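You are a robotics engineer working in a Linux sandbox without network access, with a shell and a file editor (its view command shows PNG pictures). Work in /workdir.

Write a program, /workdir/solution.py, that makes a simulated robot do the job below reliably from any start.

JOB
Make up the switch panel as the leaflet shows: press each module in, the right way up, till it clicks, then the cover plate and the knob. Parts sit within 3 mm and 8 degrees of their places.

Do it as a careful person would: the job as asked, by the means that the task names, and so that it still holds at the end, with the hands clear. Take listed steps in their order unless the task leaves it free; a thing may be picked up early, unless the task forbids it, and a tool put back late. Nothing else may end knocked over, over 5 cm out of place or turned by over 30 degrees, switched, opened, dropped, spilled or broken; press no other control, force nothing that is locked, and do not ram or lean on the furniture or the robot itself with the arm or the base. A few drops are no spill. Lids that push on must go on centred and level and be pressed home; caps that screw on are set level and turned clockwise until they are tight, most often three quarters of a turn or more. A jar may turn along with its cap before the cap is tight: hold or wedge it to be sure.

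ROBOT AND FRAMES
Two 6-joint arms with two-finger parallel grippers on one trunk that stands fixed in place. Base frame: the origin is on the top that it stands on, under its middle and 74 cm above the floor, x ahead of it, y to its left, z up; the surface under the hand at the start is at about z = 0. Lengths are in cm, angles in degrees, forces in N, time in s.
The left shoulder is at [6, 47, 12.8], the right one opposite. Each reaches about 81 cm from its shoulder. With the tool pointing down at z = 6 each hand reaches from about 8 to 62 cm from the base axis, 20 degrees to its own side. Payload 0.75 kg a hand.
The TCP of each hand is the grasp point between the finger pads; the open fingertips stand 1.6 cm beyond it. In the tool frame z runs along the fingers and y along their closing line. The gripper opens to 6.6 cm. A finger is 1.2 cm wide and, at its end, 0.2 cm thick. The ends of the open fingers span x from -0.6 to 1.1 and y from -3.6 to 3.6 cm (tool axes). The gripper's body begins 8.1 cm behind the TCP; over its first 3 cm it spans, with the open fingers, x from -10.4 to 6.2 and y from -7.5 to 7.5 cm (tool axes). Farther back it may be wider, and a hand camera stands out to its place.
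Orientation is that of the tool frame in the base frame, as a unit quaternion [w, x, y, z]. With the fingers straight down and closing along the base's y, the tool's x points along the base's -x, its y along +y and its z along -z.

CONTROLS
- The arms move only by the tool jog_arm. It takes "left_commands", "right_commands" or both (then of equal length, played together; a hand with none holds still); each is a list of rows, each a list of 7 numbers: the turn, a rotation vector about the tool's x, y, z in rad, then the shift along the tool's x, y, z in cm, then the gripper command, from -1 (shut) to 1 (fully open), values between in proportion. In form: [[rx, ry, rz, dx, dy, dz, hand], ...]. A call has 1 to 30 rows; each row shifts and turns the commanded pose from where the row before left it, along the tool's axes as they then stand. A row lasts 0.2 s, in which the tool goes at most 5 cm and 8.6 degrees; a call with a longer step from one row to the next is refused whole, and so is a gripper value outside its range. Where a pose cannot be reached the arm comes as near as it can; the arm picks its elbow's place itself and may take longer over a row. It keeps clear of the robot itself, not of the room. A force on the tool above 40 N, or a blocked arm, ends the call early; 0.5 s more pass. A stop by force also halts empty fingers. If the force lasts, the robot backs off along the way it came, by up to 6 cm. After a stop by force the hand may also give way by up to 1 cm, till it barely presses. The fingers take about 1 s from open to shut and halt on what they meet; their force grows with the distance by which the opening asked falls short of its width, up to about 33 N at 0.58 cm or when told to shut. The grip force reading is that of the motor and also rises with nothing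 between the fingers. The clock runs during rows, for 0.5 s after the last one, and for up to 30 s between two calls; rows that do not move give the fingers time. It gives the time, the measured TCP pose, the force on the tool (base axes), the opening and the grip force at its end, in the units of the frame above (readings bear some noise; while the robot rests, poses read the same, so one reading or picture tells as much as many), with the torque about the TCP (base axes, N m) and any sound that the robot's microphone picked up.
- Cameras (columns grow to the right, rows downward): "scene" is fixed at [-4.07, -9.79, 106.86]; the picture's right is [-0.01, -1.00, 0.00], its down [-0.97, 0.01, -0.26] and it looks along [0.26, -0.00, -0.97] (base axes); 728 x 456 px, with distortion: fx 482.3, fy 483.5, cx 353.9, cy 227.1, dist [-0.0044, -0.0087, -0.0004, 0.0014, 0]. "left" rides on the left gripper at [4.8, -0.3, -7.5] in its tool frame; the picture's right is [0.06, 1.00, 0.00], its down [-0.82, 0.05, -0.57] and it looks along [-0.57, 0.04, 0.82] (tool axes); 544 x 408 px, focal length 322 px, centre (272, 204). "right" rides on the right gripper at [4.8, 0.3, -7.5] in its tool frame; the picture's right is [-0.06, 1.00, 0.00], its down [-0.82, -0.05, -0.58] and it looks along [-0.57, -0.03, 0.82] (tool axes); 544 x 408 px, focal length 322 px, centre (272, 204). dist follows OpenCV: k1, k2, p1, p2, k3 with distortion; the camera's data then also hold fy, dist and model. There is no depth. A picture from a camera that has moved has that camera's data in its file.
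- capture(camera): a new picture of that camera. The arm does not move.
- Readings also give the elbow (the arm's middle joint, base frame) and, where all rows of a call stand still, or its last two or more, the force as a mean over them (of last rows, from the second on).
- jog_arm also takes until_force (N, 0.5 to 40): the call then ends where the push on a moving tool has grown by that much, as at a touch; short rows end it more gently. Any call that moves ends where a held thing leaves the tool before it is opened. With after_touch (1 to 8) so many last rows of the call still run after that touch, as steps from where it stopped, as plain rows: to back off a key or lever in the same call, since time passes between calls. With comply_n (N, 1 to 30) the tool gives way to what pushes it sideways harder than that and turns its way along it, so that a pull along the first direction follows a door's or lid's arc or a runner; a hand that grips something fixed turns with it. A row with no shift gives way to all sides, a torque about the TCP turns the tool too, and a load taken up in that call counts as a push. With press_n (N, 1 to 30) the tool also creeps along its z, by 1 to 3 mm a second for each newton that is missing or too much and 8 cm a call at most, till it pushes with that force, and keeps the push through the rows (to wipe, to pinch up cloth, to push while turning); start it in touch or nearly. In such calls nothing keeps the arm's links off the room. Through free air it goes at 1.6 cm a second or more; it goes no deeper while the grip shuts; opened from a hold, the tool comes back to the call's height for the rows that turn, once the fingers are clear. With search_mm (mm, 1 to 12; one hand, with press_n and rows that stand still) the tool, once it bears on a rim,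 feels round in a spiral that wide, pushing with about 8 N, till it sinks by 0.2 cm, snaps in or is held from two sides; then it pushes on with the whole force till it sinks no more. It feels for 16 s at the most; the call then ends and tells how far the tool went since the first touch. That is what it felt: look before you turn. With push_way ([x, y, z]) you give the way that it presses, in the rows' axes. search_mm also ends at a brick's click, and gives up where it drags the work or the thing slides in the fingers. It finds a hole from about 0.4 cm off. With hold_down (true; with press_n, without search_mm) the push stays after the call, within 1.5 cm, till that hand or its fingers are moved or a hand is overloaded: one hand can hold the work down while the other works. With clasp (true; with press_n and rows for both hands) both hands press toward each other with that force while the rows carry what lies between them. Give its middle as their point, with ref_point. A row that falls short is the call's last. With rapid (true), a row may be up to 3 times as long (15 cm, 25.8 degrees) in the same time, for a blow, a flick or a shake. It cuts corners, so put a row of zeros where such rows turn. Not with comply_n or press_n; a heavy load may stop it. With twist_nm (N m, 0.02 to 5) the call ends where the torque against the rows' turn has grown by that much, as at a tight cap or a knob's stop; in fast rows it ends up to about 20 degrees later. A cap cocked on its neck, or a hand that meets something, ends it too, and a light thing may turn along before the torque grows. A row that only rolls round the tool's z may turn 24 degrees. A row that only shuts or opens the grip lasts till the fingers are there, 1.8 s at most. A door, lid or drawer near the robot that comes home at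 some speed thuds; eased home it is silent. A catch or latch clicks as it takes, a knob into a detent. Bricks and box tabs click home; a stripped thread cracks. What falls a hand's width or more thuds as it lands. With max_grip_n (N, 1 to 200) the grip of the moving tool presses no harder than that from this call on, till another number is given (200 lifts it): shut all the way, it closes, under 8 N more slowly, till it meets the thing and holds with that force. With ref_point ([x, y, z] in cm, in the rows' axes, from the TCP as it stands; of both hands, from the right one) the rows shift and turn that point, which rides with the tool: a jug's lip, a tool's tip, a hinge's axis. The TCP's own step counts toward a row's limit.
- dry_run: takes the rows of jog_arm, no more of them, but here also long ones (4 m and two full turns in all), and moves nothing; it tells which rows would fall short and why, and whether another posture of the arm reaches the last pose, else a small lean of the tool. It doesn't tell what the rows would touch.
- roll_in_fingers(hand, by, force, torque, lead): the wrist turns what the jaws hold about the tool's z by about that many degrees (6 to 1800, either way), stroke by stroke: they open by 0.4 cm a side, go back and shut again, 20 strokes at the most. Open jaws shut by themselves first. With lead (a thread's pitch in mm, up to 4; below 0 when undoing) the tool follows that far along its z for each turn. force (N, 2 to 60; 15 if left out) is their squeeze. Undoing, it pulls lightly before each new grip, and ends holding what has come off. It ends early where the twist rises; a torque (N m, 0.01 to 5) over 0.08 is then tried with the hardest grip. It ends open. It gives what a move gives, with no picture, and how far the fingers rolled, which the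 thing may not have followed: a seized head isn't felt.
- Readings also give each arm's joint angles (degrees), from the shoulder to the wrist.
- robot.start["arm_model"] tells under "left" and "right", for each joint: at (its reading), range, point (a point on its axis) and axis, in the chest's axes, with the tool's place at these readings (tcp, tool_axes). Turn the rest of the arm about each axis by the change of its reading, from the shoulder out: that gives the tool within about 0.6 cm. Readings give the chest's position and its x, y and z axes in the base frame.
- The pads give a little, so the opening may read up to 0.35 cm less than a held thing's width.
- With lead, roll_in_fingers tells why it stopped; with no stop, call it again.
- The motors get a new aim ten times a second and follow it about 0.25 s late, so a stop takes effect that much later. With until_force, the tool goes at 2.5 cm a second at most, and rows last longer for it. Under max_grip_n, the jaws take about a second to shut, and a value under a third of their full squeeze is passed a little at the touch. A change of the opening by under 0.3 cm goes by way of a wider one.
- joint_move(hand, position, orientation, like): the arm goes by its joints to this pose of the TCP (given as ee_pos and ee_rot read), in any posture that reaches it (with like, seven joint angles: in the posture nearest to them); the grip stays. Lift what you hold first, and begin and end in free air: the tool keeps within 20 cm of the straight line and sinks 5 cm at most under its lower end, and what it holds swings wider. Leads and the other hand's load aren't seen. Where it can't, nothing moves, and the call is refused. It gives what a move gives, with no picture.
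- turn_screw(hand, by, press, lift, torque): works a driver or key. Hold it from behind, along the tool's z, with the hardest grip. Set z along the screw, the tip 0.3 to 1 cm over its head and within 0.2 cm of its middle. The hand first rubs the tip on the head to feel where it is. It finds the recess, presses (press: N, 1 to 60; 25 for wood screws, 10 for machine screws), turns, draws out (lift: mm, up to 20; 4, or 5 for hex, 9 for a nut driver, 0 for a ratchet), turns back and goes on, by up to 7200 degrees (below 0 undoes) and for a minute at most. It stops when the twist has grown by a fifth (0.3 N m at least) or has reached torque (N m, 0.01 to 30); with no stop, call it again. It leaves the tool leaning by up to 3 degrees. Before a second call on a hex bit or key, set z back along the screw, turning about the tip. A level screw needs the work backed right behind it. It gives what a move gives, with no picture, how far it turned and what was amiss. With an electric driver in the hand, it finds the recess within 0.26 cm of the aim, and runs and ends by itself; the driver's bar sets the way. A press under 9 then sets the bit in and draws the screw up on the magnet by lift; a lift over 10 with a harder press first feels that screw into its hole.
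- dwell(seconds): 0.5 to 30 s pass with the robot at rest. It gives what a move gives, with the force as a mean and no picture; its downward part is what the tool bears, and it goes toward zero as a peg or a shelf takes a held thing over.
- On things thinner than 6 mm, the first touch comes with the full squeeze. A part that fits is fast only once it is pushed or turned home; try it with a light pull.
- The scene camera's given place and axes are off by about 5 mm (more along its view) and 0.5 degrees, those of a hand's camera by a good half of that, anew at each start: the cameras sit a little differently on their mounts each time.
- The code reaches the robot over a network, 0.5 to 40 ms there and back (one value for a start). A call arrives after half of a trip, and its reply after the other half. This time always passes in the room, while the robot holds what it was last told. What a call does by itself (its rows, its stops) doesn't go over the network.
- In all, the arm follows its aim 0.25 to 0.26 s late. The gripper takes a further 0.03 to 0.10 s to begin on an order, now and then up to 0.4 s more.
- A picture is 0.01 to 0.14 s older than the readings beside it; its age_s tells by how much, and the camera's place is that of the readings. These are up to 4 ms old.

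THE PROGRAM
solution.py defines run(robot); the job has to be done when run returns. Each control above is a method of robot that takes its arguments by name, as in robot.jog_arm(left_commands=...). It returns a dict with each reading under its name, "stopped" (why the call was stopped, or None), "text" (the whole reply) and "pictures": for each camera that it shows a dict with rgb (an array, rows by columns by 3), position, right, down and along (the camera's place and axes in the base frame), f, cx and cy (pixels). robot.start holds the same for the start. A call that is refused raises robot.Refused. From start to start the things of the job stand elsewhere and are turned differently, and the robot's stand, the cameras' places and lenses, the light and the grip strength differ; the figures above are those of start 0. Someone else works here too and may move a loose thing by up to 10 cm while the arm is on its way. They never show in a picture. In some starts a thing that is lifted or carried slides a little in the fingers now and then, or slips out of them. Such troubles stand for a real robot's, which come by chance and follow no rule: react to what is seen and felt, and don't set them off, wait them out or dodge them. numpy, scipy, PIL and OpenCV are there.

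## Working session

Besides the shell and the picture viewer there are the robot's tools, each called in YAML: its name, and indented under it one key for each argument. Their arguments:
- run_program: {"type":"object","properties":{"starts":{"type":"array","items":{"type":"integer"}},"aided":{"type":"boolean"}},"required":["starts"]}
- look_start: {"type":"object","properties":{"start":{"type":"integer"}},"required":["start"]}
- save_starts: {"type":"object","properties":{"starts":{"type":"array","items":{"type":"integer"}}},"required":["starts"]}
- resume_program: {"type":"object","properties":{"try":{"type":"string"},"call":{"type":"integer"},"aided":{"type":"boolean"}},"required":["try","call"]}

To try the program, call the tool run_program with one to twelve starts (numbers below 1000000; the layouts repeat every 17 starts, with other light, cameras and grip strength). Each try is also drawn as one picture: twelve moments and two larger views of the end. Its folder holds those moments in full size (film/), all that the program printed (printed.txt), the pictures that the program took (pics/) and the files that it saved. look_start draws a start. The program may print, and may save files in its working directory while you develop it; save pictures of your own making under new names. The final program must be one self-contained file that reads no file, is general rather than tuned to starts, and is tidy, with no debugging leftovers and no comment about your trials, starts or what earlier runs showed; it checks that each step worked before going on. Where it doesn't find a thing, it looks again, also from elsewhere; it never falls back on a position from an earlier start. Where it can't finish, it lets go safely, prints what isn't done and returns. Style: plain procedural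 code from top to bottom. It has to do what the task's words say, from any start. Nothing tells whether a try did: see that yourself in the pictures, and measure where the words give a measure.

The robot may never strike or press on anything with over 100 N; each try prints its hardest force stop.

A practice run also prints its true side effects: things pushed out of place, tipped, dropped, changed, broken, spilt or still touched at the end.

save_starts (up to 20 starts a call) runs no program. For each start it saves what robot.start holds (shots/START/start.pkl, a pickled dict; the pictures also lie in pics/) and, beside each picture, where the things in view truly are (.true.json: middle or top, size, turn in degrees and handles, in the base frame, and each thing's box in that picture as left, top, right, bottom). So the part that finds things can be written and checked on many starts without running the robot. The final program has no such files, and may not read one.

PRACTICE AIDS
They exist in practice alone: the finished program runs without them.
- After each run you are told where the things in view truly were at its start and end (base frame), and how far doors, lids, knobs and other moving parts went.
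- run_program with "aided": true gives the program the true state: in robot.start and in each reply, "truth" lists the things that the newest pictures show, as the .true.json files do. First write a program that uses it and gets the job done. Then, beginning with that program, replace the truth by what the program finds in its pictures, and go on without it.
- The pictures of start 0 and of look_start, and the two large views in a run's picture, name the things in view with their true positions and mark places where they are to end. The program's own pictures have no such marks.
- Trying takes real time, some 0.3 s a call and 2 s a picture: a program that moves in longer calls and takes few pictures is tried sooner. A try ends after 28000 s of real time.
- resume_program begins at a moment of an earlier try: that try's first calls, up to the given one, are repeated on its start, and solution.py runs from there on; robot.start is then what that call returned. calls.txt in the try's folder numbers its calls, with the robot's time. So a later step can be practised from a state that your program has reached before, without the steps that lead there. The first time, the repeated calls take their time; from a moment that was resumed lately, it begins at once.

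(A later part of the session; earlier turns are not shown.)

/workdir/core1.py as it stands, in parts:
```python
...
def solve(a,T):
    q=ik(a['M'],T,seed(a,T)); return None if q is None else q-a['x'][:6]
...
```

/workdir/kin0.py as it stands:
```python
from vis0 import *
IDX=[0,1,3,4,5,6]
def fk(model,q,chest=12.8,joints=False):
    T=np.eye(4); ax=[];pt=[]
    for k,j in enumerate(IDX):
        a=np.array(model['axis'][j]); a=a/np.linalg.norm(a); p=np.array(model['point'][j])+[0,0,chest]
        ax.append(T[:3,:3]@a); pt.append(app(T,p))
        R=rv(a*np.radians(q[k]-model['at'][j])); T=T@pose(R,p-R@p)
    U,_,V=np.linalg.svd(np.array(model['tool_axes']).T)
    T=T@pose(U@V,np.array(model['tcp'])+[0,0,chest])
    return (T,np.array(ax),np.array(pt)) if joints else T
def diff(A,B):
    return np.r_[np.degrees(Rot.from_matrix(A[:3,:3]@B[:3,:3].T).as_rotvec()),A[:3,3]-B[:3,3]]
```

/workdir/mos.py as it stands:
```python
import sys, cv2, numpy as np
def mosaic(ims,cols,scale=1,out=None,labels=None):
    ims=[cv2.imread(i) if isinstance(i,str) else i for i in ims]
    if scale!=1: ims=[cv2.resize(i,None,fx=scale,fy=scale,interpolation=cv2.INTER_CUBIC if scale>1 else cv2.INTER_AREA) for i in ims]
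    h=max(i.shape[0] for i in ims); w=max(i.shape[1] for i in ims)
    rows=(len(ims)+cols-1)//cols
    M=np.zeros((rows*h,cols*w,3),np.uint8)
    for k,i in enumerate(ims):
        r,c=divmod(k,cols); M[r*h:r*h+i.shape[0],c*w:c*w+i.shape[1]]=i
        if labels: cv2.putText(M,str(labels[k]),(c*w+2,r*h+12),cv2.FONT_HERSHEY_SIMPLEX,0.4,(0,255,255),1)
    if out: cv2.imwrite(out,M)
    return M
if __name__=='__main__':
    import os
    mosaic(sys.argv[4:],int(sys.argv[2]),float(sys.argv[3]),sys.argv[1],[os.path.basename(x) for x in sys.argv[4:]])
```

```bash
mkdir -p /workdir/src; cd /workdir; cat > src/a_base.py <<'EOF'
"""Make up the switch panel: press in the thirteen modules, then the cover plate and the knob.

Lengths are in cm and angles in degrees. A pose is a 4 x 4 matrix. The frame of a part has its origin
under the part's middle, y toward the top of the leaflet and z out of its face.
"""
import itertools

import cv2
import numpy as np
from scipy.optimize import least_squares
from scipy.spatial.transform import Rotation

# ---------------------------------------------------------------- poses


def pose(turn=(0, 0, 0), shift=(0, 0, 0)):
    """Pose from a rotation vector in degrees and a shift."""
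    result = np.eye(4)
    result[:3, :3] = cv2.Rodrigues(np.radians(np.asarray(turn, float)))[0]
    result[:3, 3] = shift
    return result


def moved(x=0.0, y=0.0, z=0.0):
    return pose(shift=(x, y, z))


def turned(x=0.0, y=0.0, z=0.0):
    return pose(turn=(x, y, z))


def inverse(a):
    result = np.eye(4)
    result[:3, :3] = a[:3, :3].T
    result[:3, 3] = -a[:3, :3].T @ a[:3, 3]
    return result


def carry(a, points):
    return np.asarray(points, float) @ a[:3, :3].T + a[:3, 3]


def six(a):
    """Rotation vector in degrees and shift of a pose."""
    return np.r_[Rotation.from_matrix(a[:3, :3]).as_rotvec(degrees=True), a[:3, 3]]


def gap(a, b):
    """Turn and shift from b to a along the outer axes."""
    return np.r_[six(a @ inverse(b))[:3], a[:3, 3] - b[:3, 3]]


def heading(a):
    return np.degrees(np.arctan2(a[1, 0], a[0, 0]))


def norm(vector):
    return float(np.linalg.norm(vector))

EOF
cat > src/b_parts.py <<'EOF'

# ---------------------------------------------------------------- the parts, as lists of convex solids

PITCH = 2.25
ROW_Y = 3.65
FRAME_TOP = 5.15
FRAME_HALF = (10.08, 7.475)
BODY_HEIGHT = 2.2
FACE_HEIGHT = 3.05
LEAFLET_ROWS = (("plain", "plain", "plain", "plain", "red", "blank", "regulator"),
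                ("charger", "amber", "red", "socket", "red", "socket"))
WIDE = ("socket", "regulator")
SHADE = {"white": 1.0, "grey": 0.7, "knob": 0.7, "rim": 0.75, "amber": 0.6, "red": 0.4, "slot": 0.4,
         "dark": 0.3, "mark": 0.25, None: 0.5}
TINT = {"white": (1, 1, 1), "knob": (0.72, 0.72, 0.72), "rim": (0.7, 0.7, 0.7), "amber": (0.95, 0.62, 0.22),
        "red": (0.8, 0.25, 0.27), "dark": (0.36, 0.36, 0.36), "mark": (0.28, 0.28, 0.28)}


def slab(half_x, half_y, z, x=0.0, y=0.0, slope=0.0):
    corners = np.array([(-1, -1), (1, -1), (1, 1), (-1, 1)]) * (half_x, half_y) + (x, y)
    return np.c_[corners, z + slope * corners[:, 1]]


def disc(radius, z, x=0.0, y=0.0, count=16):
    angles = np.arange(count) * 2 * np.pi / count
    return np.c_[x + radius * np.cos(angles), y + radius * np.sin(angles), np.full(count, z)]


def half_width(kind):
    return PITCH * (1 if kind in WIDE else 0.5)


def module_solids(kind):
    half, top = half_width(kind), FACE_HEIGHT
    body = np.vstack([slab(half - 0.325, 1.6, 0), slab(half - 0.125, 1.8, 0.25), slab(half - 0.125, 1.8, BODY_HEIGHT)])
    plate = np.vstack([slab(half - 0.09, 2.18, BODY_HEIGHT), slab(half - 0.025, 2.245, BODY_HEIGHT + 0.07),
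                       slab(half - 0.025, 2.245, top - 0.07), slab(half - 0.09, 2.18, top)])
    solids = [(body, "dark"), (plate, "dark" if kind == "charger" else "white")]
    if kind in ("plain", "red"):
        solids.append((np.vstack([slab(0.85, 1.85, top), slab(0.85, 1.85, top + 0.23, slope=0.105)]), "white"))
    if kind == "plain":
        solids.append((slab(0.5, 0.13, top + 0.24, y=-1.35, slope=0.105), "mark"))
    if kind == "red":
        solids.append((np.vstack([slab(0.55, 0.4, top + 0.1, y=-1.2), slab(0.52, 0.37, top + 0.45, y=-1.2)]), "red"))
    if kind == "amber":
        solids.append((np.vstack([slab(0.75, 1.3, top), slab(0.68, 1.23, top + 0.4)]), "amber"))
    if kind == "charger":
        for y, half_x, half_y in ((0.95, 0.72, 0.32), (-0.75, 0.5, 0.2)):
            solids += [(slab(half_x, half_y, top, y=y), "rim"), (slab(half_x - 0.1, half_y - 0.1, top, y=y), "mark")]
    if kind == "socket":
        for x, y, radius in ((0, 1.15, 0.42), (-0.95, -0.6, 0.3), (0.95, -0.6, 0.3), (-0.82, -1.35, 0.22),
                             (0.82, -1.35, 0.22)):
            solids.append((disc(radius, top, x, y), "mark"))
    if kind == "regulator":
        for step, angle in enumerate(np.radians([200, 145, 90, 35, -20])):
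            solids.append((disc(0.07 + 0.03 * step, top, 1.72 * np.cos(angle), 1.72 * np.sin(angle), 8), "mark"))
        solids.append((np.vstack([disc(0.3, top), disc(0.3, top + 1.1)]), "knob"))
    return solids


def cover_solids():
    bars = [(10.4, 1.35, 0, 0), (10.4, 0.925, 0, 6.875), (10.4, 0.925, 0, -6.875), (0.675, 7.8, 9.725, 0),
            (0.675, 7.8, -9.725, 0)]
    return [(np.vstack([slab(a, b, 0, x, y), slab(a, b, 0.8, x, y)]), "white") for a, b, x, y in bars]


def leaflet_slots():
    """Kind and place on the frame's top of each module, in the leaflet's order."""
    slots = []
    for row, y in zip(LEAFLET_ROWS, (ROW_Y, -ROW_Y)):
        x = -4 * PITCH
        for kind in row:
            slots.append({"kind": kind, "x": x + half_width(kind), "y": y})
            x += 2 * half_width(kind)
    return slots


SOLIDS = {kind: module_solids(kind) for row in LEAFLET_ROWS for kind in row}
SOLIDS["knob"] = [(np.vstack([disc(1.18, 0, count=20), disc(1.18, 1.6, count=20)]), "knob")]
SOLIDS["cover"] = cover_solids()
SOLIDS["frame"] = [(slab(*FRAME_HALF, 0), "grey")] + [
    (slab(half_width(slot["kind"]) - 0.063, 1.868, 0, slot["x"], slot["y"]), "slot") for slot in leaflet_slots()]

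EOF
cat > src/c_vision.py <<'EOF'

# ---------------------------------------------------------------- pictures


def given_place(picture):
    left, _, right = np.linalg.svd(np.stack([picture["right"], picture["down"], picture["along"]], 1))
    place = moved(*picture["position"])
    place[:3, :3] = left @ right
    return place


def pixels(view, points):
    """Where points given in the camera's frame show in its picture."""
    depth = np.maximum(points[..., 2], 0.3)
    x, y = points[..., 0] / depth, points[..., 1] / depth
    if "dist" in view:
        k1, k2, p1, p2, k3 = view["dist"]
        r = np.minimum(x * x + y * y, 2.0)
        gain = 1 + r * (k1 + r * (k2 + r * k3))
        x, y = x * gain + 2 * p1 * x * y + p2 * (r + 2 * x * x), y * gain + p1 * (r + 2 * y * y) + 2 * p2 * x * y
    return np.stack([view["f"] * x + view["cx"] - 0.5, view.get("fy", view["f"]) * y + view["cy"] - 0.5], -1)


def world_pixels(view, points):
    return pixels(view, carry(inverse(view["place"]), points))


def sample(image, at):
    return cv2.remap(image, at[..., 0].astype(np.float32), at[..., 1].astype(np.float32), cv2.INTER_LINEAR)


def fill_hull(image, at, value):
    hull = cv2.convexHull(np.clip(at, -4000, 4000).astype(np.float32))
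    cv2.fillConvexPoly(image, np.round(hull * 8).astype(np.int32), value, cv2.LINE_8, 3)


def soft_step(value, width):
    return 0.5 + 0.5 * np.tanh(value / (2 * width))


def make_view(picture, place):
    """A picture with its camera's place and, for each pixel, its likeness to table, light, dark and warm."""
    view = {key: picture[key] for key in ("f", "fy", "cx", "cy", "dist") if key in picture}
    rgb = np.asarray(picture["rgb"], np.float32)
    smooth = cv2.GaussianBlur(rgb, (0, 0), 0.9) + 4
    teal = np.log((smooth[..., 1] + smooth[..., 2]) / (2 * smooth[..., 0]))
    light = np.log(smooth[..., 1])
    lit = smooth[..., 1] > 45
    table = lit & (abs(teal - np.percentile(teal[lit], 95)) < 0.1)
    teal -= np.median(teal[table])
    light -= np.median(light[table])
    is_table, is_warm, is_light = soft_step(teal + 0.14, 0.025), soft_step(-teal - 0.55, 0.05), soft_step(light + 0.12, 0.07)
    neutral = (1 - is_table) * (1 - is_warm)
    view.update(place=place, rgb=rgb, free=np.ones(rgb.shape[:2], np.float32),
                grey=cv2.GaussianBlur(rgb.mean(2), (0, 0), 0.7),
                classes=np.dstack([is_table, neutral * is_light, neutral * (1 - is_light), is_warm]).astype(np.float32))
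    return view


def blocked(view, hulls, margin=3):
    """The view's map of usable pixels, less the given convex bodies of the world."""
    free = np.ones_like(view["free"])
    for points in hulls:
        local = carry(inverse(view["place"]), points)
        if local[:, 2].max() > 0.5:
            fill_hull(free, pixels(view, local), 0)
    return cv2.erode(free, np.ones((2 * margin + 1, 2 * margin + 1))) * view["free"]


def layers(solids, local):
    """Solids from the farthest to the nearest, for a part posed in the camera's frame."""
    above = inverse(local)[2, 3] > max(points[:, 2].max() for points, _ in solids[:2])
    return solids if above else solids[::-1]


def inside(polygon, at):
    sides = np.roll(polygon, -1, 0) - polygon
    offsets = at[:, None] - polygon[None]
    return (sides[:, 0] * offsets[..., 1] - sides[:, 1] * offsets[..., 0] >= 0).all(1)


def outline(view, solids, local, free):
    """Points on a part's visible outlines, their outward normals in the picture and the step in shade there."""
    drawn = []
    for points, paint in layers(solids, local):
        at = pixels(view, carry(local, points))
        order = cv2.convexHull(at.astype(np.float32), returnPoints=False).ravel()
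        drawn.append((points[order], at[order], paint))
    points, normals, owners = [], [], []
    for index, (corners, at, _) in enumerate(drawn):
        for a, b, from_a, to_b in zip(corners, np.roll(corners, -1, 0), at, np.roll(at, -1, 0)):
            length = norm(to_b - from_a)
            if length < 1.0:
                continue
            count = int(np.clip(length / 6, 1, 60))
            points.append(a + ((np.arange(count) + 0.5) / count)[:, None] * (b - a))
            normals.append(np.tile(np.array([to_b[1] - from_a[1], from_a[0] - to_b[0]]) / length, (count, 1)))
            owners.append(np.full(count, index))
    points, normals, owners = np.vstack(points), np.vstack(normals), np.concatenate(owners)
    in_camera = carry(local, points)
    at = pixels(view, in_camera)
    shades = np.array([SHADE[paint] for _, _, paint in drawn] + [SHADE[None]])
    within, beyond = np.full(len(at), -1), np.full(len(at), -1)
    for index, (_, polygon, _) in enumerate(drawn):
        if len(polygon) > 2:
            within[inside(polygon, at - 0.3 * normals)] = index
            beyond[inside(polygon, at + 0.6 * normals)] = index
    step = np.sign(shades[beyond] - shades[owners])
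    keep = (within <= owners) & (step != 0) & (in_camera[:, 2] > 1) & (sample(free, at[None])[0] > 0.99)
    return points[keep], normals[keep] * step[keep, None]


def nearest_edges(view, at, normals, reach):
    """Offset along each normal to the best edge that gets lighter that way, and whether there is one."""
    steps = np.arange(-reach - 1.5, reach + 1.6, 0.5)
    across = np.stack([-normals[:, 1], normals[:, 0]], 1)
    line = at[:, None] + steps[None, :, None] * normals[:, None]
    profile = sum(sample(view["grey"], line + side * across[:, None]) for side in (-1.2, 0, 1.2)) / 3
    rise = profile[:, 2:] ** 2 - profile[:, :-2] ** 2
    contrast = np.log((profile[:, 2:] + 20) / (profile[:, :-2] + 20))
    steps = steps[1:-1]
    peaks = (rise[:, 1:-1] >= rise[:, :-2]) & (rise[:, 1:-1] >= rise[:, 2:])
    merit = peaks * np.sqrt(np.clip(contrast[:, 1:-1], 0, 0.25)) * np.exp(-0.5 * (steps[1:-1] / reach) ** 2)
    rows, best = np.arange(len(at)), merit.argmax(1) + 1
    before, peak, after = rise[rows, best - 1], rise[rows, best], rise[rows, best + 1]
    offsets = steps[best] + 0.25 * np.clip((before - after) / np.minimum(before - 2 * peak + after, -1e-6), -1, 1)
    return offsets, (merit.max(1) > 0) & (contrast[rows, best] > 0.025)


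def best_shift(view, solids, starts, free, reach):
    """Of the given poses in the camera's frame, each slid about in the picture, the one that lies best on edges."""
    smooth = cv2.GaussianBlur(np.log(view["grey"] + 20), (0, 0), 1.6)
    slope = np.dstack([cv2.Sobel(smooth, cv2.CV_32F, 1, 0), cv2.Sobel(smooth, cv2.CV_32F, 0, 1)]) / 8
    slope *= (free / (np.linalg.norm(slope, axis=2) + 0.015))[..., None]
    half = reach // 2
    slope = np.pad(slope[::2, ::2], ((half + 1, half + 1), (half + 1, half + 1), (0, 0)))
    best_score, best = -np.inf, starts[0]
    for local in starts:
        points, normals = outline(view, solids, local, np.ones_like(free))
        score = np.zeros((2 * half + 1, 2 * half + 1))
        for (u, v), normal in zip(np.round(pixels(view, carry(local, points)) / 2).astype(int) + 1, normals):
            score += slope[v:v + 2 * half + 1, u:u + 2 * half + 1] @ normal
        score /= np.sqrt(len(points) + 1)
        if score.max() > best_score:
            v, u = np.unravel_index(score.argmax(), score.shape)
            turn = np.degrees(np.array([(half - v) * 1.86, (u - half) * 1.8, 0]) / view["f"])
            best_score, best = score.max(), pose(turn) @ local
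    return best


def fit_edges(view, solids, expected, pivot, slack, free, start=None, reaches=(6, 4, 3, 2, 2)):
    """Pose of a part that lays its outlines on the picture's edges.

    The part may turn and shift from its expected pose by about slack, along the axes of the pose pivot.
    Also gives the share of outline that found an edge and what the edges alone tell about the six values.
    """
    to_camera, on_pivot = inverse(view["place"]) @ pivot, inverse(pivot) @ expected
    values = np.zeros(6) if start is None else six(inverse(pivot) @ start @ inverse(on_pivot))
    prior = np.diag(1 / np.asarray(slack, float) ** 2)
    share, told = 0.0, np.zeros((6, 6))

    def local(v):
        return to_camera @ pose(v[:3], v[3:]) @ on_pivot

    for reach in reaches:
        points, normals = outline(view, solids, local(values), free)
        if len(points) < 12:
            return expected, 0.0, np.zeros((6, 6))
        at = pixels(view, carry(local(values), points))
        offsets, found = nearest_edges(view, at, normals, reach)
        targets = at + offsets[:, None] * normals
        slopes = np.stack([((pixels(view, carry(local(values + step), points)) - at) * normals).sum(1) * 1e3
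                           for step in np.eye(6) * 1e-3], 1)
        for _ in range(4):
            miss = ((targets - pixels(view, carry(local(values), points))) * normals).sum(1)
            weights = found / (1 + (miss / (0.25 * reach)) ** 2) / (0.5 * reach) ** 2
            told = slopes.T @ (slopes * weights[:, None])
            values = values + np.linalg.solve(told + prior, slopes.T @ (weights * miss) - prior @ values)
        share = float(np.mean(found & (abs(miss) < 1.2)))
    return view["place"] @ local(values), share, told


def close_up(view, centre, scale, size):
    """A made-up camera at the view's place that looks straight at a point, with the map of its pixels."""
    eye = view["place"][:3, 3]
    along = (centre - eye) / norm(centre - eye)
    right = np.cross(view["place"][:3, 1], along)
    right /= norm(right)
    place = moved(*eye)
    place[:3, :3] = np.stack([right, np.cross(along, right), along], 1)
    camera = {"place": place, "f": scale * norm(centre - eye), "cx": size / 2, "cy": size / 2}
    u, v = np.meshgrid(*2 * [(np.arange(size) + 0.5 - size / 2) / camera["f"]])
    return camera, world_pixels(view, carry(place, 50 * np.dstack([u, v, np.ones_like(u)])))


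def paint_part(camera, solids, place, image, colours):
    local = inverse(camera["place"]) @ place
    for points, paint in layers(solids, local):
        fill_hull(image, pixels(camera, carry(local, points)), colours[paint])
    return image


# ---------------------------------------------------------------- finding the loose parts

MATCH = {"white": (-1, 1, -0.4, 0.8), "dark": (-0.5, -0.8, 0.8, -0.8), "knob": (-1, 1, 0.4, -1)}
HALO = (0, -1, -0.35, -0.3)
LYING = {"plain": (turned(y=87), turned(x=77), turned(x=180)),
         "blank": (turned(y=87), turned(x=77), turned(x=180)),
         "socket": (turned(y=87), turned(x=77), turned(x=180)),
         "charger": (turned(y=87), turned(x=77), turned(x=180)),
         "knob": (turned(x=90),)}
FAMILY = {"blank": ("blank", "plain", "red", "amber"), "socket": WIDE, "charger": ("charger",), "knob": ("knob",)}


def middle(kind):
    return np.array([0, 0, 0.8 if kind == "knob" else 1.7])


def resting(kind, attitude, x, y, floor=0.0):
    """Pose of a part in this attitude that rests on the floor with its middle over x, y."""
    place = attitude @ moved(*-middle(kind))
    lowest = min(carry(place, points)[:, 2].min() for points, _ in SOLIDS[kind][:2])
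    return moved(x, y, floor - lowest) @ place


def match_shape(view, free, x, y, attitudes, floor=0.0):
    """The shape and pose, out of the given (shape, attitude) pairs, that explain most of the picture near x, y."""
    scale, size, slide = 6, 84, 13
    camera, lookup = close_up(view, np.array([x, y, floor + 1.7]), scale, size)
    seen = sample(free, lookup)
    classes = sample(view["classes"], lookup) * seen[..., None]
    best = None
    for shape, attitude in attitudes:
        place = resting(shape, attitude, x, y, floor)
        weights = paint_part(camera, SOLIDS[shape][:2], place, np.zeros((size, size, 4), np.float32), MATCH)
        body = (weights[..., 0] < 0).astype(np.uint8)
        weights[cv2.dilate(body, np.ones((7, 7))) > cv2.dilate(body, np.ones((3, 3)))] = HALO
        inner = np.s_[slide:-slide, slide:-slide]
        scores = cv2.matchTemplate(classes, weights[inner], cv2.TM_CCORR)
        if best is None or scores.max() > best[0]:
            v, u = np.unravel_index(scores.argmax(), scores.shape)
            ideal = weights[inner].max(2)
            shown = float((ideal * seen[v:v + len(ideal), u:u + len(ideal)]).sum())
            best = (float(scores.max()), shape, place, u - slide, v - slide, shown, shown / float(ideal.sum()))
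    score, shape, place, u, v, shown, share = best
    centre, eye = carry(place, middle(shape)), camera["place"][:3, 3]
    ray = centre - eye + camera["place"][:3, :3] @ (u / scale, v / scale, 0)
    shift = eye + ray * (centre[2] - eye[2]) / ray[2] - centre
    return {"kind": shape, "place": moved(*shift) @ place, "score": score / scale ** 2,
            "match": score / max(shown, 1.0), "shown": share}


def read_face(view, free, shape, place):
    """Kind of module and way up that best explain the marks on a face, and how clearly they do."""
    scale, size = 16, 112
    centre = carry(place, (0, 0, FACE_HEIGHT))
    camera, lookup = close_up(view, centre, scale, size)
    pixel = scale * norm(centre - view["place"][:3, 3]) / view["f"]
    blur = np.hypot(1.0, 0.9 * pixel)
    seen = np.log(cv2.GaussianBlur(sample(view["rgb"], lookup), (0, 0), 1.0) + 8)
    border = 0.2 + 0.8 * pixel / scale
    face = np.zeros((size, size), np.float32)
    fill_hull(face, world_pixels(camera, carry(place, slab(half_width(shape) - border, 2.25 - border, FACE_HEIGHT + 0.1))), 1)
    v, u = np.nonzero(face * sample(free, lookup) > 0.99)
    if len(u) < 60:
        return shape, place, 0.0
    u0, v0 = (u - size / 2) / size, (v - size / 2) / size
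    trend = np.linalg.qr(np.stack([np.ones(len(u)), u0, v0, u0 * u0, u0 * v0, v0 * v0], 1))[0]

    def detail(values):
        level = values.mean(1, keepdims=True)
        colour = values - level - (np.log(view["white"]) - np.log(view["white"]).mean())
        return np.c_[level - trend @ (trend.T @ level), colour - colour.mean(0)].ravel()

    view.setdefault("white", np.ones(3))
    seen = detail(seen[v, u])
    costs = []
    for kind, yaw in itertools.product(FAMILY[shape], (0, 90, 180, 270)):
        if yaw in (90, 270) and kind not in WIDE or yaw == 180 and kind in ("blank", "amber"):
            continue
        drawn = np.full((size, size, 3), TINT[SOLIDS[kind][1][1]], np.float32)
        paint_part(camera, SOLIDS[kind][1:], place @ turned(z=yaw), drawn, TINT)
        drawn = detail(np.log(cv2.GaussianBlur(drawn, (0, 0), blur) + 0.04)[v, u])
        gain = np.clip(drawn @ seen / (drawn @ drawn + 1e-9), 0.55, 1.3)
        costs.append((float(np.sum((seen - gain * drawn) ** 2)), kind, yaw))
    costs.sort()
    return costs[0][1], place @ turned(z=costs[0][2]), costs[1][0] / costs[0][0] - 1


def refine_part(view, free, part, lying=False):
    centre = moved(*carry(part["place"], middle(part["kind"])))
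    tilt = 8 if lying else 0.4
    place, share, _ = fit_edges(view, SOLIDS[part["kind"]], part["place"], centre, (tilt, tilt, 10, 0.5, 0.5, 0.15), free,
                                reaches=view["reaches"])
    part.update(place=place, edges=share)


def examine(view, free, x, y):
    """The part near x, y, as it stands or lies, or None."""
    upright = [(shape, turned(z=yaw)) for shape, span in (("blank", 180), ("socket", 90), ("charger", 180), ("knob", 1))
               for yaw in range(0, span, 10)]
    part = match_shape(view, free, x, y, upright)
    if part["match"] < 0.45 or part["shown"] < 0.4:
        return None
    part["range"] = norm(part["place"][:3, 3] - view["place"][:3, 3]) / view["f"]
    view["reaches"] = [max(2, r * min(1, 0.045 / part["range"])) for r in (8, 5, 3, 2)]
    refine_part(view, free, part)
    part["clear"] = 1.0
    if part["kind"] != "knob":
        shape = part["kind"]
        part["kind"], part["place"], part["clear"] = read_face(view, free, shape, part["place"])
        refine_part(view, free, part)
    return part


def table_grid(step, z):
    x, y = np.meshgrid(np.arange(-14, 66, step), np.arange(-70, 70, step))
    return np.dstack([x, y, np.full(x.shape, z)])


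def find_parts(view, free):
    """All loose parts that a picture shows."""
    grid = table_grid(0.25, 2.2)
    local = carry(inverse(view["place"]), grid)
    stuff = sample((view["classes"][..., 1:] * (1, 0.7, 1)).sum(2).astype(np.float32) * free, pixels(view, local))
    stuff *= (local[..., 2] > 1) & (np.linalg.norm(local, axis=2) < 0.35 * view["f"] if "dist" in view else np.linalg.norm(local, axis=2) < 48)
    heap = cv2.GaussianBlur(stuff, (0, 0), 4)
    peaks = (heap == cv2.dilate(heap, np.ones((17, 17)))) & (heap > 0.3) & (cv2.blur(stuff, (41, 41)) < 0.6)
    parts = [examine(view, free, x, y) for x, y, _ in grid[peaks]]
    kept = []
    for part in sorted(filter(None, parts), key=lambda p: -p["score"]):
        if all(norm((part["place"] - other["place"])[:2, 3]) > 2.5 for other in kept):
            kept.append(part)
    return kept


# ---------------------------------------------------------------- finding the frame, the cover plate and the leaflet


def match_plate(view, free, z, weigh):
    """Place on a level plane where a plate's template, turned to face the robot roughly, matches best."""
    step = 0.4
    grid = table_grid(step, z)
    classes = sample(view["classes"] * free[..., None], world_pixels(view, grid))
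    x, y = np.meshgrid(*2 * [np.arange(-38, 39) * step])
    best = (-np.inf, None)
    for yaw in range(-141, -38, 3):
        local = carry(turned(z=-yaw), np.dstack([x, y, 0 * x]))
        weights = weigh(abs(local[..., 0]), abs(local[..., 1])).astype(np.float32)
        scores = cv2.matchTemplate(classes, weights, cv2.TM_CCORR) / weights.max(2).sum()
        if scores.max() > best[0]:
            row, column = np.unravel_index(scores.argmax(), scores.shape)
            best = (float(scores.max()), moved(*grid[row + 38, column + 38]) @ turned(z=yaw))
    return best


def frame_weights(x, y):
    top = (x < FRAME_HALF[0]) & (y < FRAME_HALF[1])
    slots = (x < 9) & (abs(y - ROW_Y) < 1.9)
    around = ~top & (x < FRAME_HALF[0] + 2) & (y < FRAME_HALF[1] + 2)
    return (np.multiply.outer(top & ~slots, (-1, 1, 0, -1)) + np.multiply.outer(slots, (-1.5, 0.3, 0.6, -1))
            + np.multiply.outer(around, (0.5, -1, -0.3, 1)))


def cover_weights(x, y):
    whole = (x < 10.4) & (y < 7.8)
    windows = (x < 9.05) & (abs(y - ROW_Y) < 2.3)
    around = ~whole & (x < 11.6) & (y < 9)
    return np.multiply.outer(whole & ~windows, (-1, 1, -1, -1)) + np.multiply.outer(windows | around, (0.5, -1, 0, 0.5))


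def find_leaflet(view, free, frame):
    """Pose of the middle of the leaflet's front foot."""
    face = [(x, 0.364 * z, z) for x in np.arange(-20.25, 21, 1.5) for z in (0.8, 3)]
    face += [(x, 0.364 * z, z) for x in (-20.2, 20.2) for z in np.arange(1, 12.0)]
    around = [(x, -1.0, 0) for x in np.arange(-20.25, 21, 1.5)]
    around += [(x, 0.364 * z, z) for x in (-21.8, 21.8) for z in np.arange(1, 8.0)]
    offsets = np.stack(np.meshgrid(np.arange(-16, 16, 0.6), np.arange(-25, 25, 0.6), [0.0]), -1).reshape(-1, 1, 3)
    offsets = offsets + (frame[0, 3] + 24, frame[1, 3], 0)
    light = (view["classes"][..., 1] - view["classes"][..., 0]) * free
    best = (-np.inf, None)
    for yaw in range(-120, -59, 2):
        values = sample(light, world_pixels(view, offsets + carry(turned(z=yaw), face + around)))
        scores = (values[:, :len(face)].mean(1) - values[:, len(face):].mean(1)) / 2
        if scores.max() > best[0]:
            best = (float(scores.max()), moved(*offsets[scores.argmax(), 0]) @ turned(z=yaw))
    return best

EOF
cat > dev.py <<'EOF'
import pickle, json, time, sys, glob
for f in sorted(glob.glob('/workdir/src/[a-y]_*.py')): exec(compile(open(f).read(),f,'exec'))
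from mos import mosaic
np.set_printoptions(precision=2,suppress=True,linewidth=200)
def show(view,items,sc=2,free=None,im=None):
    if im is None: im=cv2.resize(view['rgb'].astype(np.uint8)[...,::-1],None,fx=sc,fy=sc,interpolation=cv2.INTER_CUBIC)
    for solids,place in items:
        pts,n=outline(view,solids,inverse(view['place'])@place,view['free'] if free is None else free)
        for q in (world_pixels(view,carry(place,pts))+0.5)*sc-0.5: cv2.circle(im,tuple(np.round(q*8).astype(int)),8,(0,255,255),-1,cv2.LINE_AA,3)
    return im
EOF
cat > t8.py <<'EOF'
exec(open('dev.py').read())
ims=[]; PAN={}
for i in range(17):
    d=pickle.load(open(f'shots/{i}/start.pkl','rb')); p=d['pictures']['scene']; v=make_view(p,given_place(p))
    th=json.load(open(f'shots/{i}/pics/000_scene.true.json'))['things']
    t=time.time(); s,F=match_plate(v,v['free'],FRAME_TOP,frame_weights)
    F2,sh,_=fit_edges(v,SOLIDS['frame'][:1],F,F,(0.1,0.1,3,1,1,0.02),v['free'],reaches=(4,3,2))
    s2,C=match_plate(v,v['free'],2.4,cover_weights); s3,Lf=find_leaflet(v,v['free'],F2)
    print(i,f'frame {s:.2f} {sh:.2f}',F2[:2,3],round(heading(F2),1),f'cover {s2:.2f}',C[:2,3],round(heading(C)),[(x['centre'][:2],x['yaw']) for x in th if x['name'].startswith('white')],f'leaf {s3:.2f}',carry(Lf,(0,9.65,0))[:2],round(heading(Lf)),[(x['centre'][:2],x['yaw']) for x in th if x['name'].startswith('leaf')],round(time.time()-t,1))
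    PAN[i]=(F2,C,Lf,th)
pickle.dump(PAN,open('pan.pkl','wb'))
EOF
python3 t8.py
```

```text
0 frame 0.45 1.00 [28.44 -4.24] -90.1 cover 0.54 [ 37.6 -26.8] -93 [([36.8, -27.3], -92.0)] leaf 0.99 [59.27  1.43] -86 [] 1.4
1 frame 0.58 1.00 [27.03 -4.44] -89.9 cover 0.26 [ 44.8 -26.8] -84 [([38.7, -27.8], -83.0)] leaf 0.63 [60.26 -2.37] -86 [([60.5, -3.1], -86.0)] 1.3
2 frame 0.43 0.96 [27.88 -4.12] -90.0 cover 0.61 [ 36.4 -32.4] -99 [([36.2, -33.1], -100.0)] leaf 0.99 [ 59.88 -11.53] -96 [] 1.3
3 frame 0.55 0.98 [27.9   4.59] -90.0 cover 0.50 [ 35.6 -26.4] -102 [([35.1, -25.9], -100.0)] leaf 0.97 [60.55  2.13] -88 [] 1.2
4 frame 0.55 1.00 [26.9  -5.05] -89.4 cover 0.62 [ 37.2 -33.6] -87 [([37.6, -33.4], -88.0)] leaf 0.98 [60.12 -6.72] -94 [] 1.2
5 frame 0.44 0.88 [ 28.27 -16.97] -90.7 cover 0.30 [ 40.  -39.2] -90 [([39.5, -37.2], -89.0)] leaf 0.78 [ 62.11 -16.44] -88 [([60.4, -13.9], -87.0)] 1.2
6 frame 0.49 1.00 [ 29.06 -13.16] -90.0 cover 0.19 [ 43.6 -44.8] -87 [([35.4, -46.7], -88.0)] leaf 0.60 [ 58.71 -17.16] -90 [([56.5, -19.1], -89.0)] 1.3
7 frame 0.44 0.77 [26.82 -9.9 ] -89.7 cover 0.31 [ 40.8 -37.2] -93 [([34.8, -36.8], -96.0)] leaf 0.71 [ 57.65 -14.58] -94 [([58.2, -14.8], -92.0)] 1.2
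8 frame 0.53 1.00 [ 23.55 -10.73] -89.7 cover 0.60 [ 30.4 -36.4] -87 [([29.2, -35.7], -87.0)] leaf 0.99 [ 56.17 -17.2 ] -94 [] 1.2
9 frame 0.49 0.98 [27.76 -3.64] -90.1 cover 0.57 [ 37.6 -32. ] -87 [([37.7, -33.6], -88.0)] leaf 0.99 [ 60.96 -11.43] -84 [] 1.2
10 frame 0.51 1.00 [28.61 -4.67] -89.7 cover 0.67 [ 35.6 -36. ] -84 [([34.4, -36.5], -85.0)] leaf 0.99 [ 58.25 -10.81] -92 [] 1.2
11 frame 0.50 1.00 [26.79  4.11] -90.0 cover 0.59 [ 35.6 -19.6] -93 [([36.6, -18.8], -93.0)] leaf 0.99 [58.79  2.32] -84 [] 1.2
12 frame 0.56 0.98 [16.25  5.87] -89.9 cover 0.63 [ 23.6 -20.4] -72 [([25.1, -21.4], -71.0)] leaf 0.98 [47.1   9.07] -90 [] 1.2
13 frame 0.52 1.00 [21.97 -6.36] -90.7 cover 0.49 [ 38. -34.] -87 [([38.8, -32.2], -88.0)] leaf 0.92 [53.39  4.71] -86 [] 1.2
14 frame 0.42 1.00 [27.5   5.84] -89.7 cover 0.57 [ 38.4 -19.2] -93 [([38.3, -20.2], -95.0)] leaf 0.99 [61.94  0.3 ] -92 [] 1.3
15 frame 0.52 0.98 [27.53  4.47] -90.2 cover 0.63 [ 35.6 -28. ] -87 [([35.8, -27.6], -87.0)] leaf 0.99 [58.32  2.46] -96 [] 1.2
16 frame 0.36 0.69 [27.15 -4.86] -90.1 cover 0.59 [ 37.2 -33.6] -102 [([37.9, -33.9], -101.0)] leaf 0.87 [61.6 -3.2] -92 [([62.3, -2.8], -90.0)] 1.2
```

```bash
cd /workdir && ls && ls src runs && wc -l src/*.py core1.py exp.py dev.py && cat src/a_base.py src/b_parts.py
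```

```text
__pycache__
core1.py
dev.py
exp.py
fits4.pkl
kin0.py
mos.py
pan.pkl
pics
runs
shots
solution.py
src
start0
t1.py
t2.py
t3.py
t4.py
t5.py
t6.py
t7.py
t8.py
v
vis0.py
runs:
002_start16
003_start0
004_start0
005_start1
006_start0
007_start0

src:
a_base.py
b_parts.py
c_vision.py
   59 src/a_base.py
   83 src/b_parts.py
  388 src/c_vision.py
  112 core1.py
   23 exp.py
   10 dev.py
  675 total
"""Make up the switch panel: press in the thirteen modules, then the cover plate and the knob.

Lengths are in cm and angles in degrees. A pose is a 4 x 4 matrix. The frame of a part has its origin
under the part's middle, y toward the top of the leaflet and z out of its face.
"""
import itertools

import cv2
import numpy as np
from scipy.optimize import least_squares
from scipy.spatial.transform import Rotation

# ---------------------------------------------------------------- poses


def pose(turn=(0, 0, 0), shift=(0, 0, 0)):
    """Pose from a rotation vector in degrees and a shift."""
    result = np.eye(4)
    result[:3, :3] = cv2.Rodrigues(np.radians(np.asarray(turn, float)))[0]
    result[:3, 3] = shift
    return result


def moved(x=0.0, y=0.0, z=0.0):
    return pose(shift=(x, y, z))


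def turned(x=0.0, y=0.0, z=0.0):
    return pose(turn=(x, y, z))


def inverse(a):
    result = np.eye(4)
    result[:3, :3] = a[:3, :3].T
    result[:3, 3] = -a[:3, :3].T @ a[:3, 3]
    return result


def carry(a, points):
    return np.asarray(points, float) @ a[:3, :3].T + a[:3, 3]


def six(a):
    """Rotation vector in degrees and shift of a pose."""
    return np.r_[Rotation.from_matrix(a[:3, :3]).as_rotvec(degrees=True), a[:3, 3]]


def gap(a, b):
    """Turn and shift from b to a along the outer axes."""
    return np.r_[six(a @ inverse(b))[:3], a[:3, 3] - b[:3, 3]]


def heading(a):
    return np.degrees(np.arctan2(a[1, 0], a[0, 0]))


def norm(vector):
    return float(np.linalg.norm(vector))


# ---------------------------------------------------------------- the parts, as lists of convex solids

PITCH = 2.25
ROW_Y = 3.65
FRAME_TOP = 5.15
FRAME_HALF = (10.08, 7.475)
BODY_HEIGHT = 2.2
FACE_HEIGHT = 3.05
LEAFLET_ROWS = (("plain", "plain", "plain", "plain", "red", "blank", "regulator"),
                ("charger", "amber", "red", "socket", "red", "socket"))
WIDE = ("socket", "regulator")
SHADE = {"white": 1.0, "grey": 0.7, "knob": 0.7, "rim": 0.75, "amber": 0.6, "red": 0.4, "slot": 0.4,
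         "dark": 0.3, "mark": 0.25, None: 0.5}
TINT = {"white": (1, 1, 1), "knob": (0.72, 0.72, 0.72), "rim": (0.7, 0.7, 0.7), "amber": (0.95, 0.62, 0.22),
        "red": (0.8, 0.25, 0.27), "dark": (0.36, 0.36, 0.36), "mark": (0.28, 0.28, 0.28)}


def slab(half_x, half_y, z, x=0.0, y=0.0, slope=0.0):
    corners = np.array([(-1, -1), (1, -1), (1, 1), (-1, 1)]) * (half_x, half_y) + (x, y)
    return np.c_[corners, z + slope * corners[:, 1]]


def disc(radius, z, x=0.0, y=0.0, count=16):
    angles = np.arange(count) * 2 * np.pi / count
    return np.c_[x + radius * np.cos(angles), y + radius * np.sin(angles), np.full(count, z)]


def half_width(kind):
    return PITCH * (1 if kind in WIDE else 0.5)


def module_solids(kind):
    half, top = half_width(kind), FACE_HEIGHT
    body = np.vstack([slab(half - 0.325, 1.6, 0), slab(half - 0.125, 1.8, 0.25), slab(half - 0.125, 1.8, BODY_HEIGHT)])
    plate = np.vstack([slab(half - 0.09, 2.18, BODY_HEIGHT), slab(half - 0.025, 2.245, BODY_HEIGHT + 0.07),
                       slab(half - 0.025, 2.245, top - 0.07), slab(half - 0.09, 2.18, top)])
    solids = [(body, "dark"), (plate, "dark" if kind == "charger" else "white")]
    if kind in ("plain", "red"):
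        solids.append((np.vstack([slab(0.85, 1.85, top), slab(0.85, 1.85, top + 0.23, slope=0.105)]), "white"))
    if kind == "plain":
        solids.append((slab(0.5, 0.13, top + 0.24, y=-1.35, slope=0.105), "mark"))
    if kind == "red":
        solids.append((np.vstack([slab(0.55, 0.4, top + 0.1, y=-1.2), slab(0.52, 0.37, top + 0.45, y=-1.2)]), "red"))
    if kind == "amber":
        solids.append((np.vstack([slab(0.75, 1.3, top), slab(0.68, 1.23, top + 0.4)]), "amber"))
    if kind == "charger":
        for y, half_x, half_y in ((0.95, 0.72, 0.32), (-0.75, 0.5, 0.2)):
            solids += [(slab(half_x, half_y, top, y=y), "rim"), (slab(half_x - 0.1, half_y - 0.1, top, y=y), "mark")]
    if kind == "socket":
        for x, y, radius in ((0, 1.15, 0.42), (-0.95, -0.6, 0.3), (0.95, -0.6, 0.3), (-0.82, -1.35, 0.22),
                             (0.82, -1.35, 0.22)):
            solids.append((disc(radius, top, x, y), "mark"))
    if kind == "regulator":
        for step, angle in enumerate(np.radians([200, 145, 90, 35, -20])):
            solids.append((disc(0.07 + 0.03 * step, top, 1.72 * np.cos(angle), 1.72 * np.sin(angle), 8), "mark"))
        solids.append((np.vstack([disc(0.3, top), disc(0.3, top + 1.1)]), "knob"))
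    return solids


def cover_solids():
    bars = [(10.4, 1.35, 0, 0), (10.4, 0.925, 0, 6.875), (10.4, 0.925, 0, -6.875), (0.675, 7.8, 9.725, 0),
            (0.675, 7.8, -9.725, 0)]
    return [(np.vstack([slab(a, b, 0, x, y), slab(a, b, 0.8, x, y)]), "white") for a, b, x, y in bars]


def leaflet_slots():
    """Kind and place on the frame's top of each module, in the leaflet's order."""
    slots = []
    for row, y in zip(LEAFLET_ROWS, (ROW_Y, -ROW_Y)):
        x = -4 * PITCH
        for kind in row:
            slots.append({"kind": kind, "x": x + half_width(kind), "y": y})
            x += 2 * half_width(kind)
    return slots


SOLIDS = {kind: module_solids(kind) for row in LEAFLET_ROWS for kind in row}
SOLIDS["knob"] = [(np.vstack([disc(1.18, 0, count=20), disc(1.18, 1.6, count=20)]), "knob")]
SOLIDS["cover"] = cover_solids()
SOLIDS["frame"] = [(slab(*FRAME_HALF, 0), "grey")] + [
    (slab(half_width(slot["kind"]) - 0.063, 1.868, 0, slot["x"], slot["y"]), "slot") for slot in leaflet_slots()]
```

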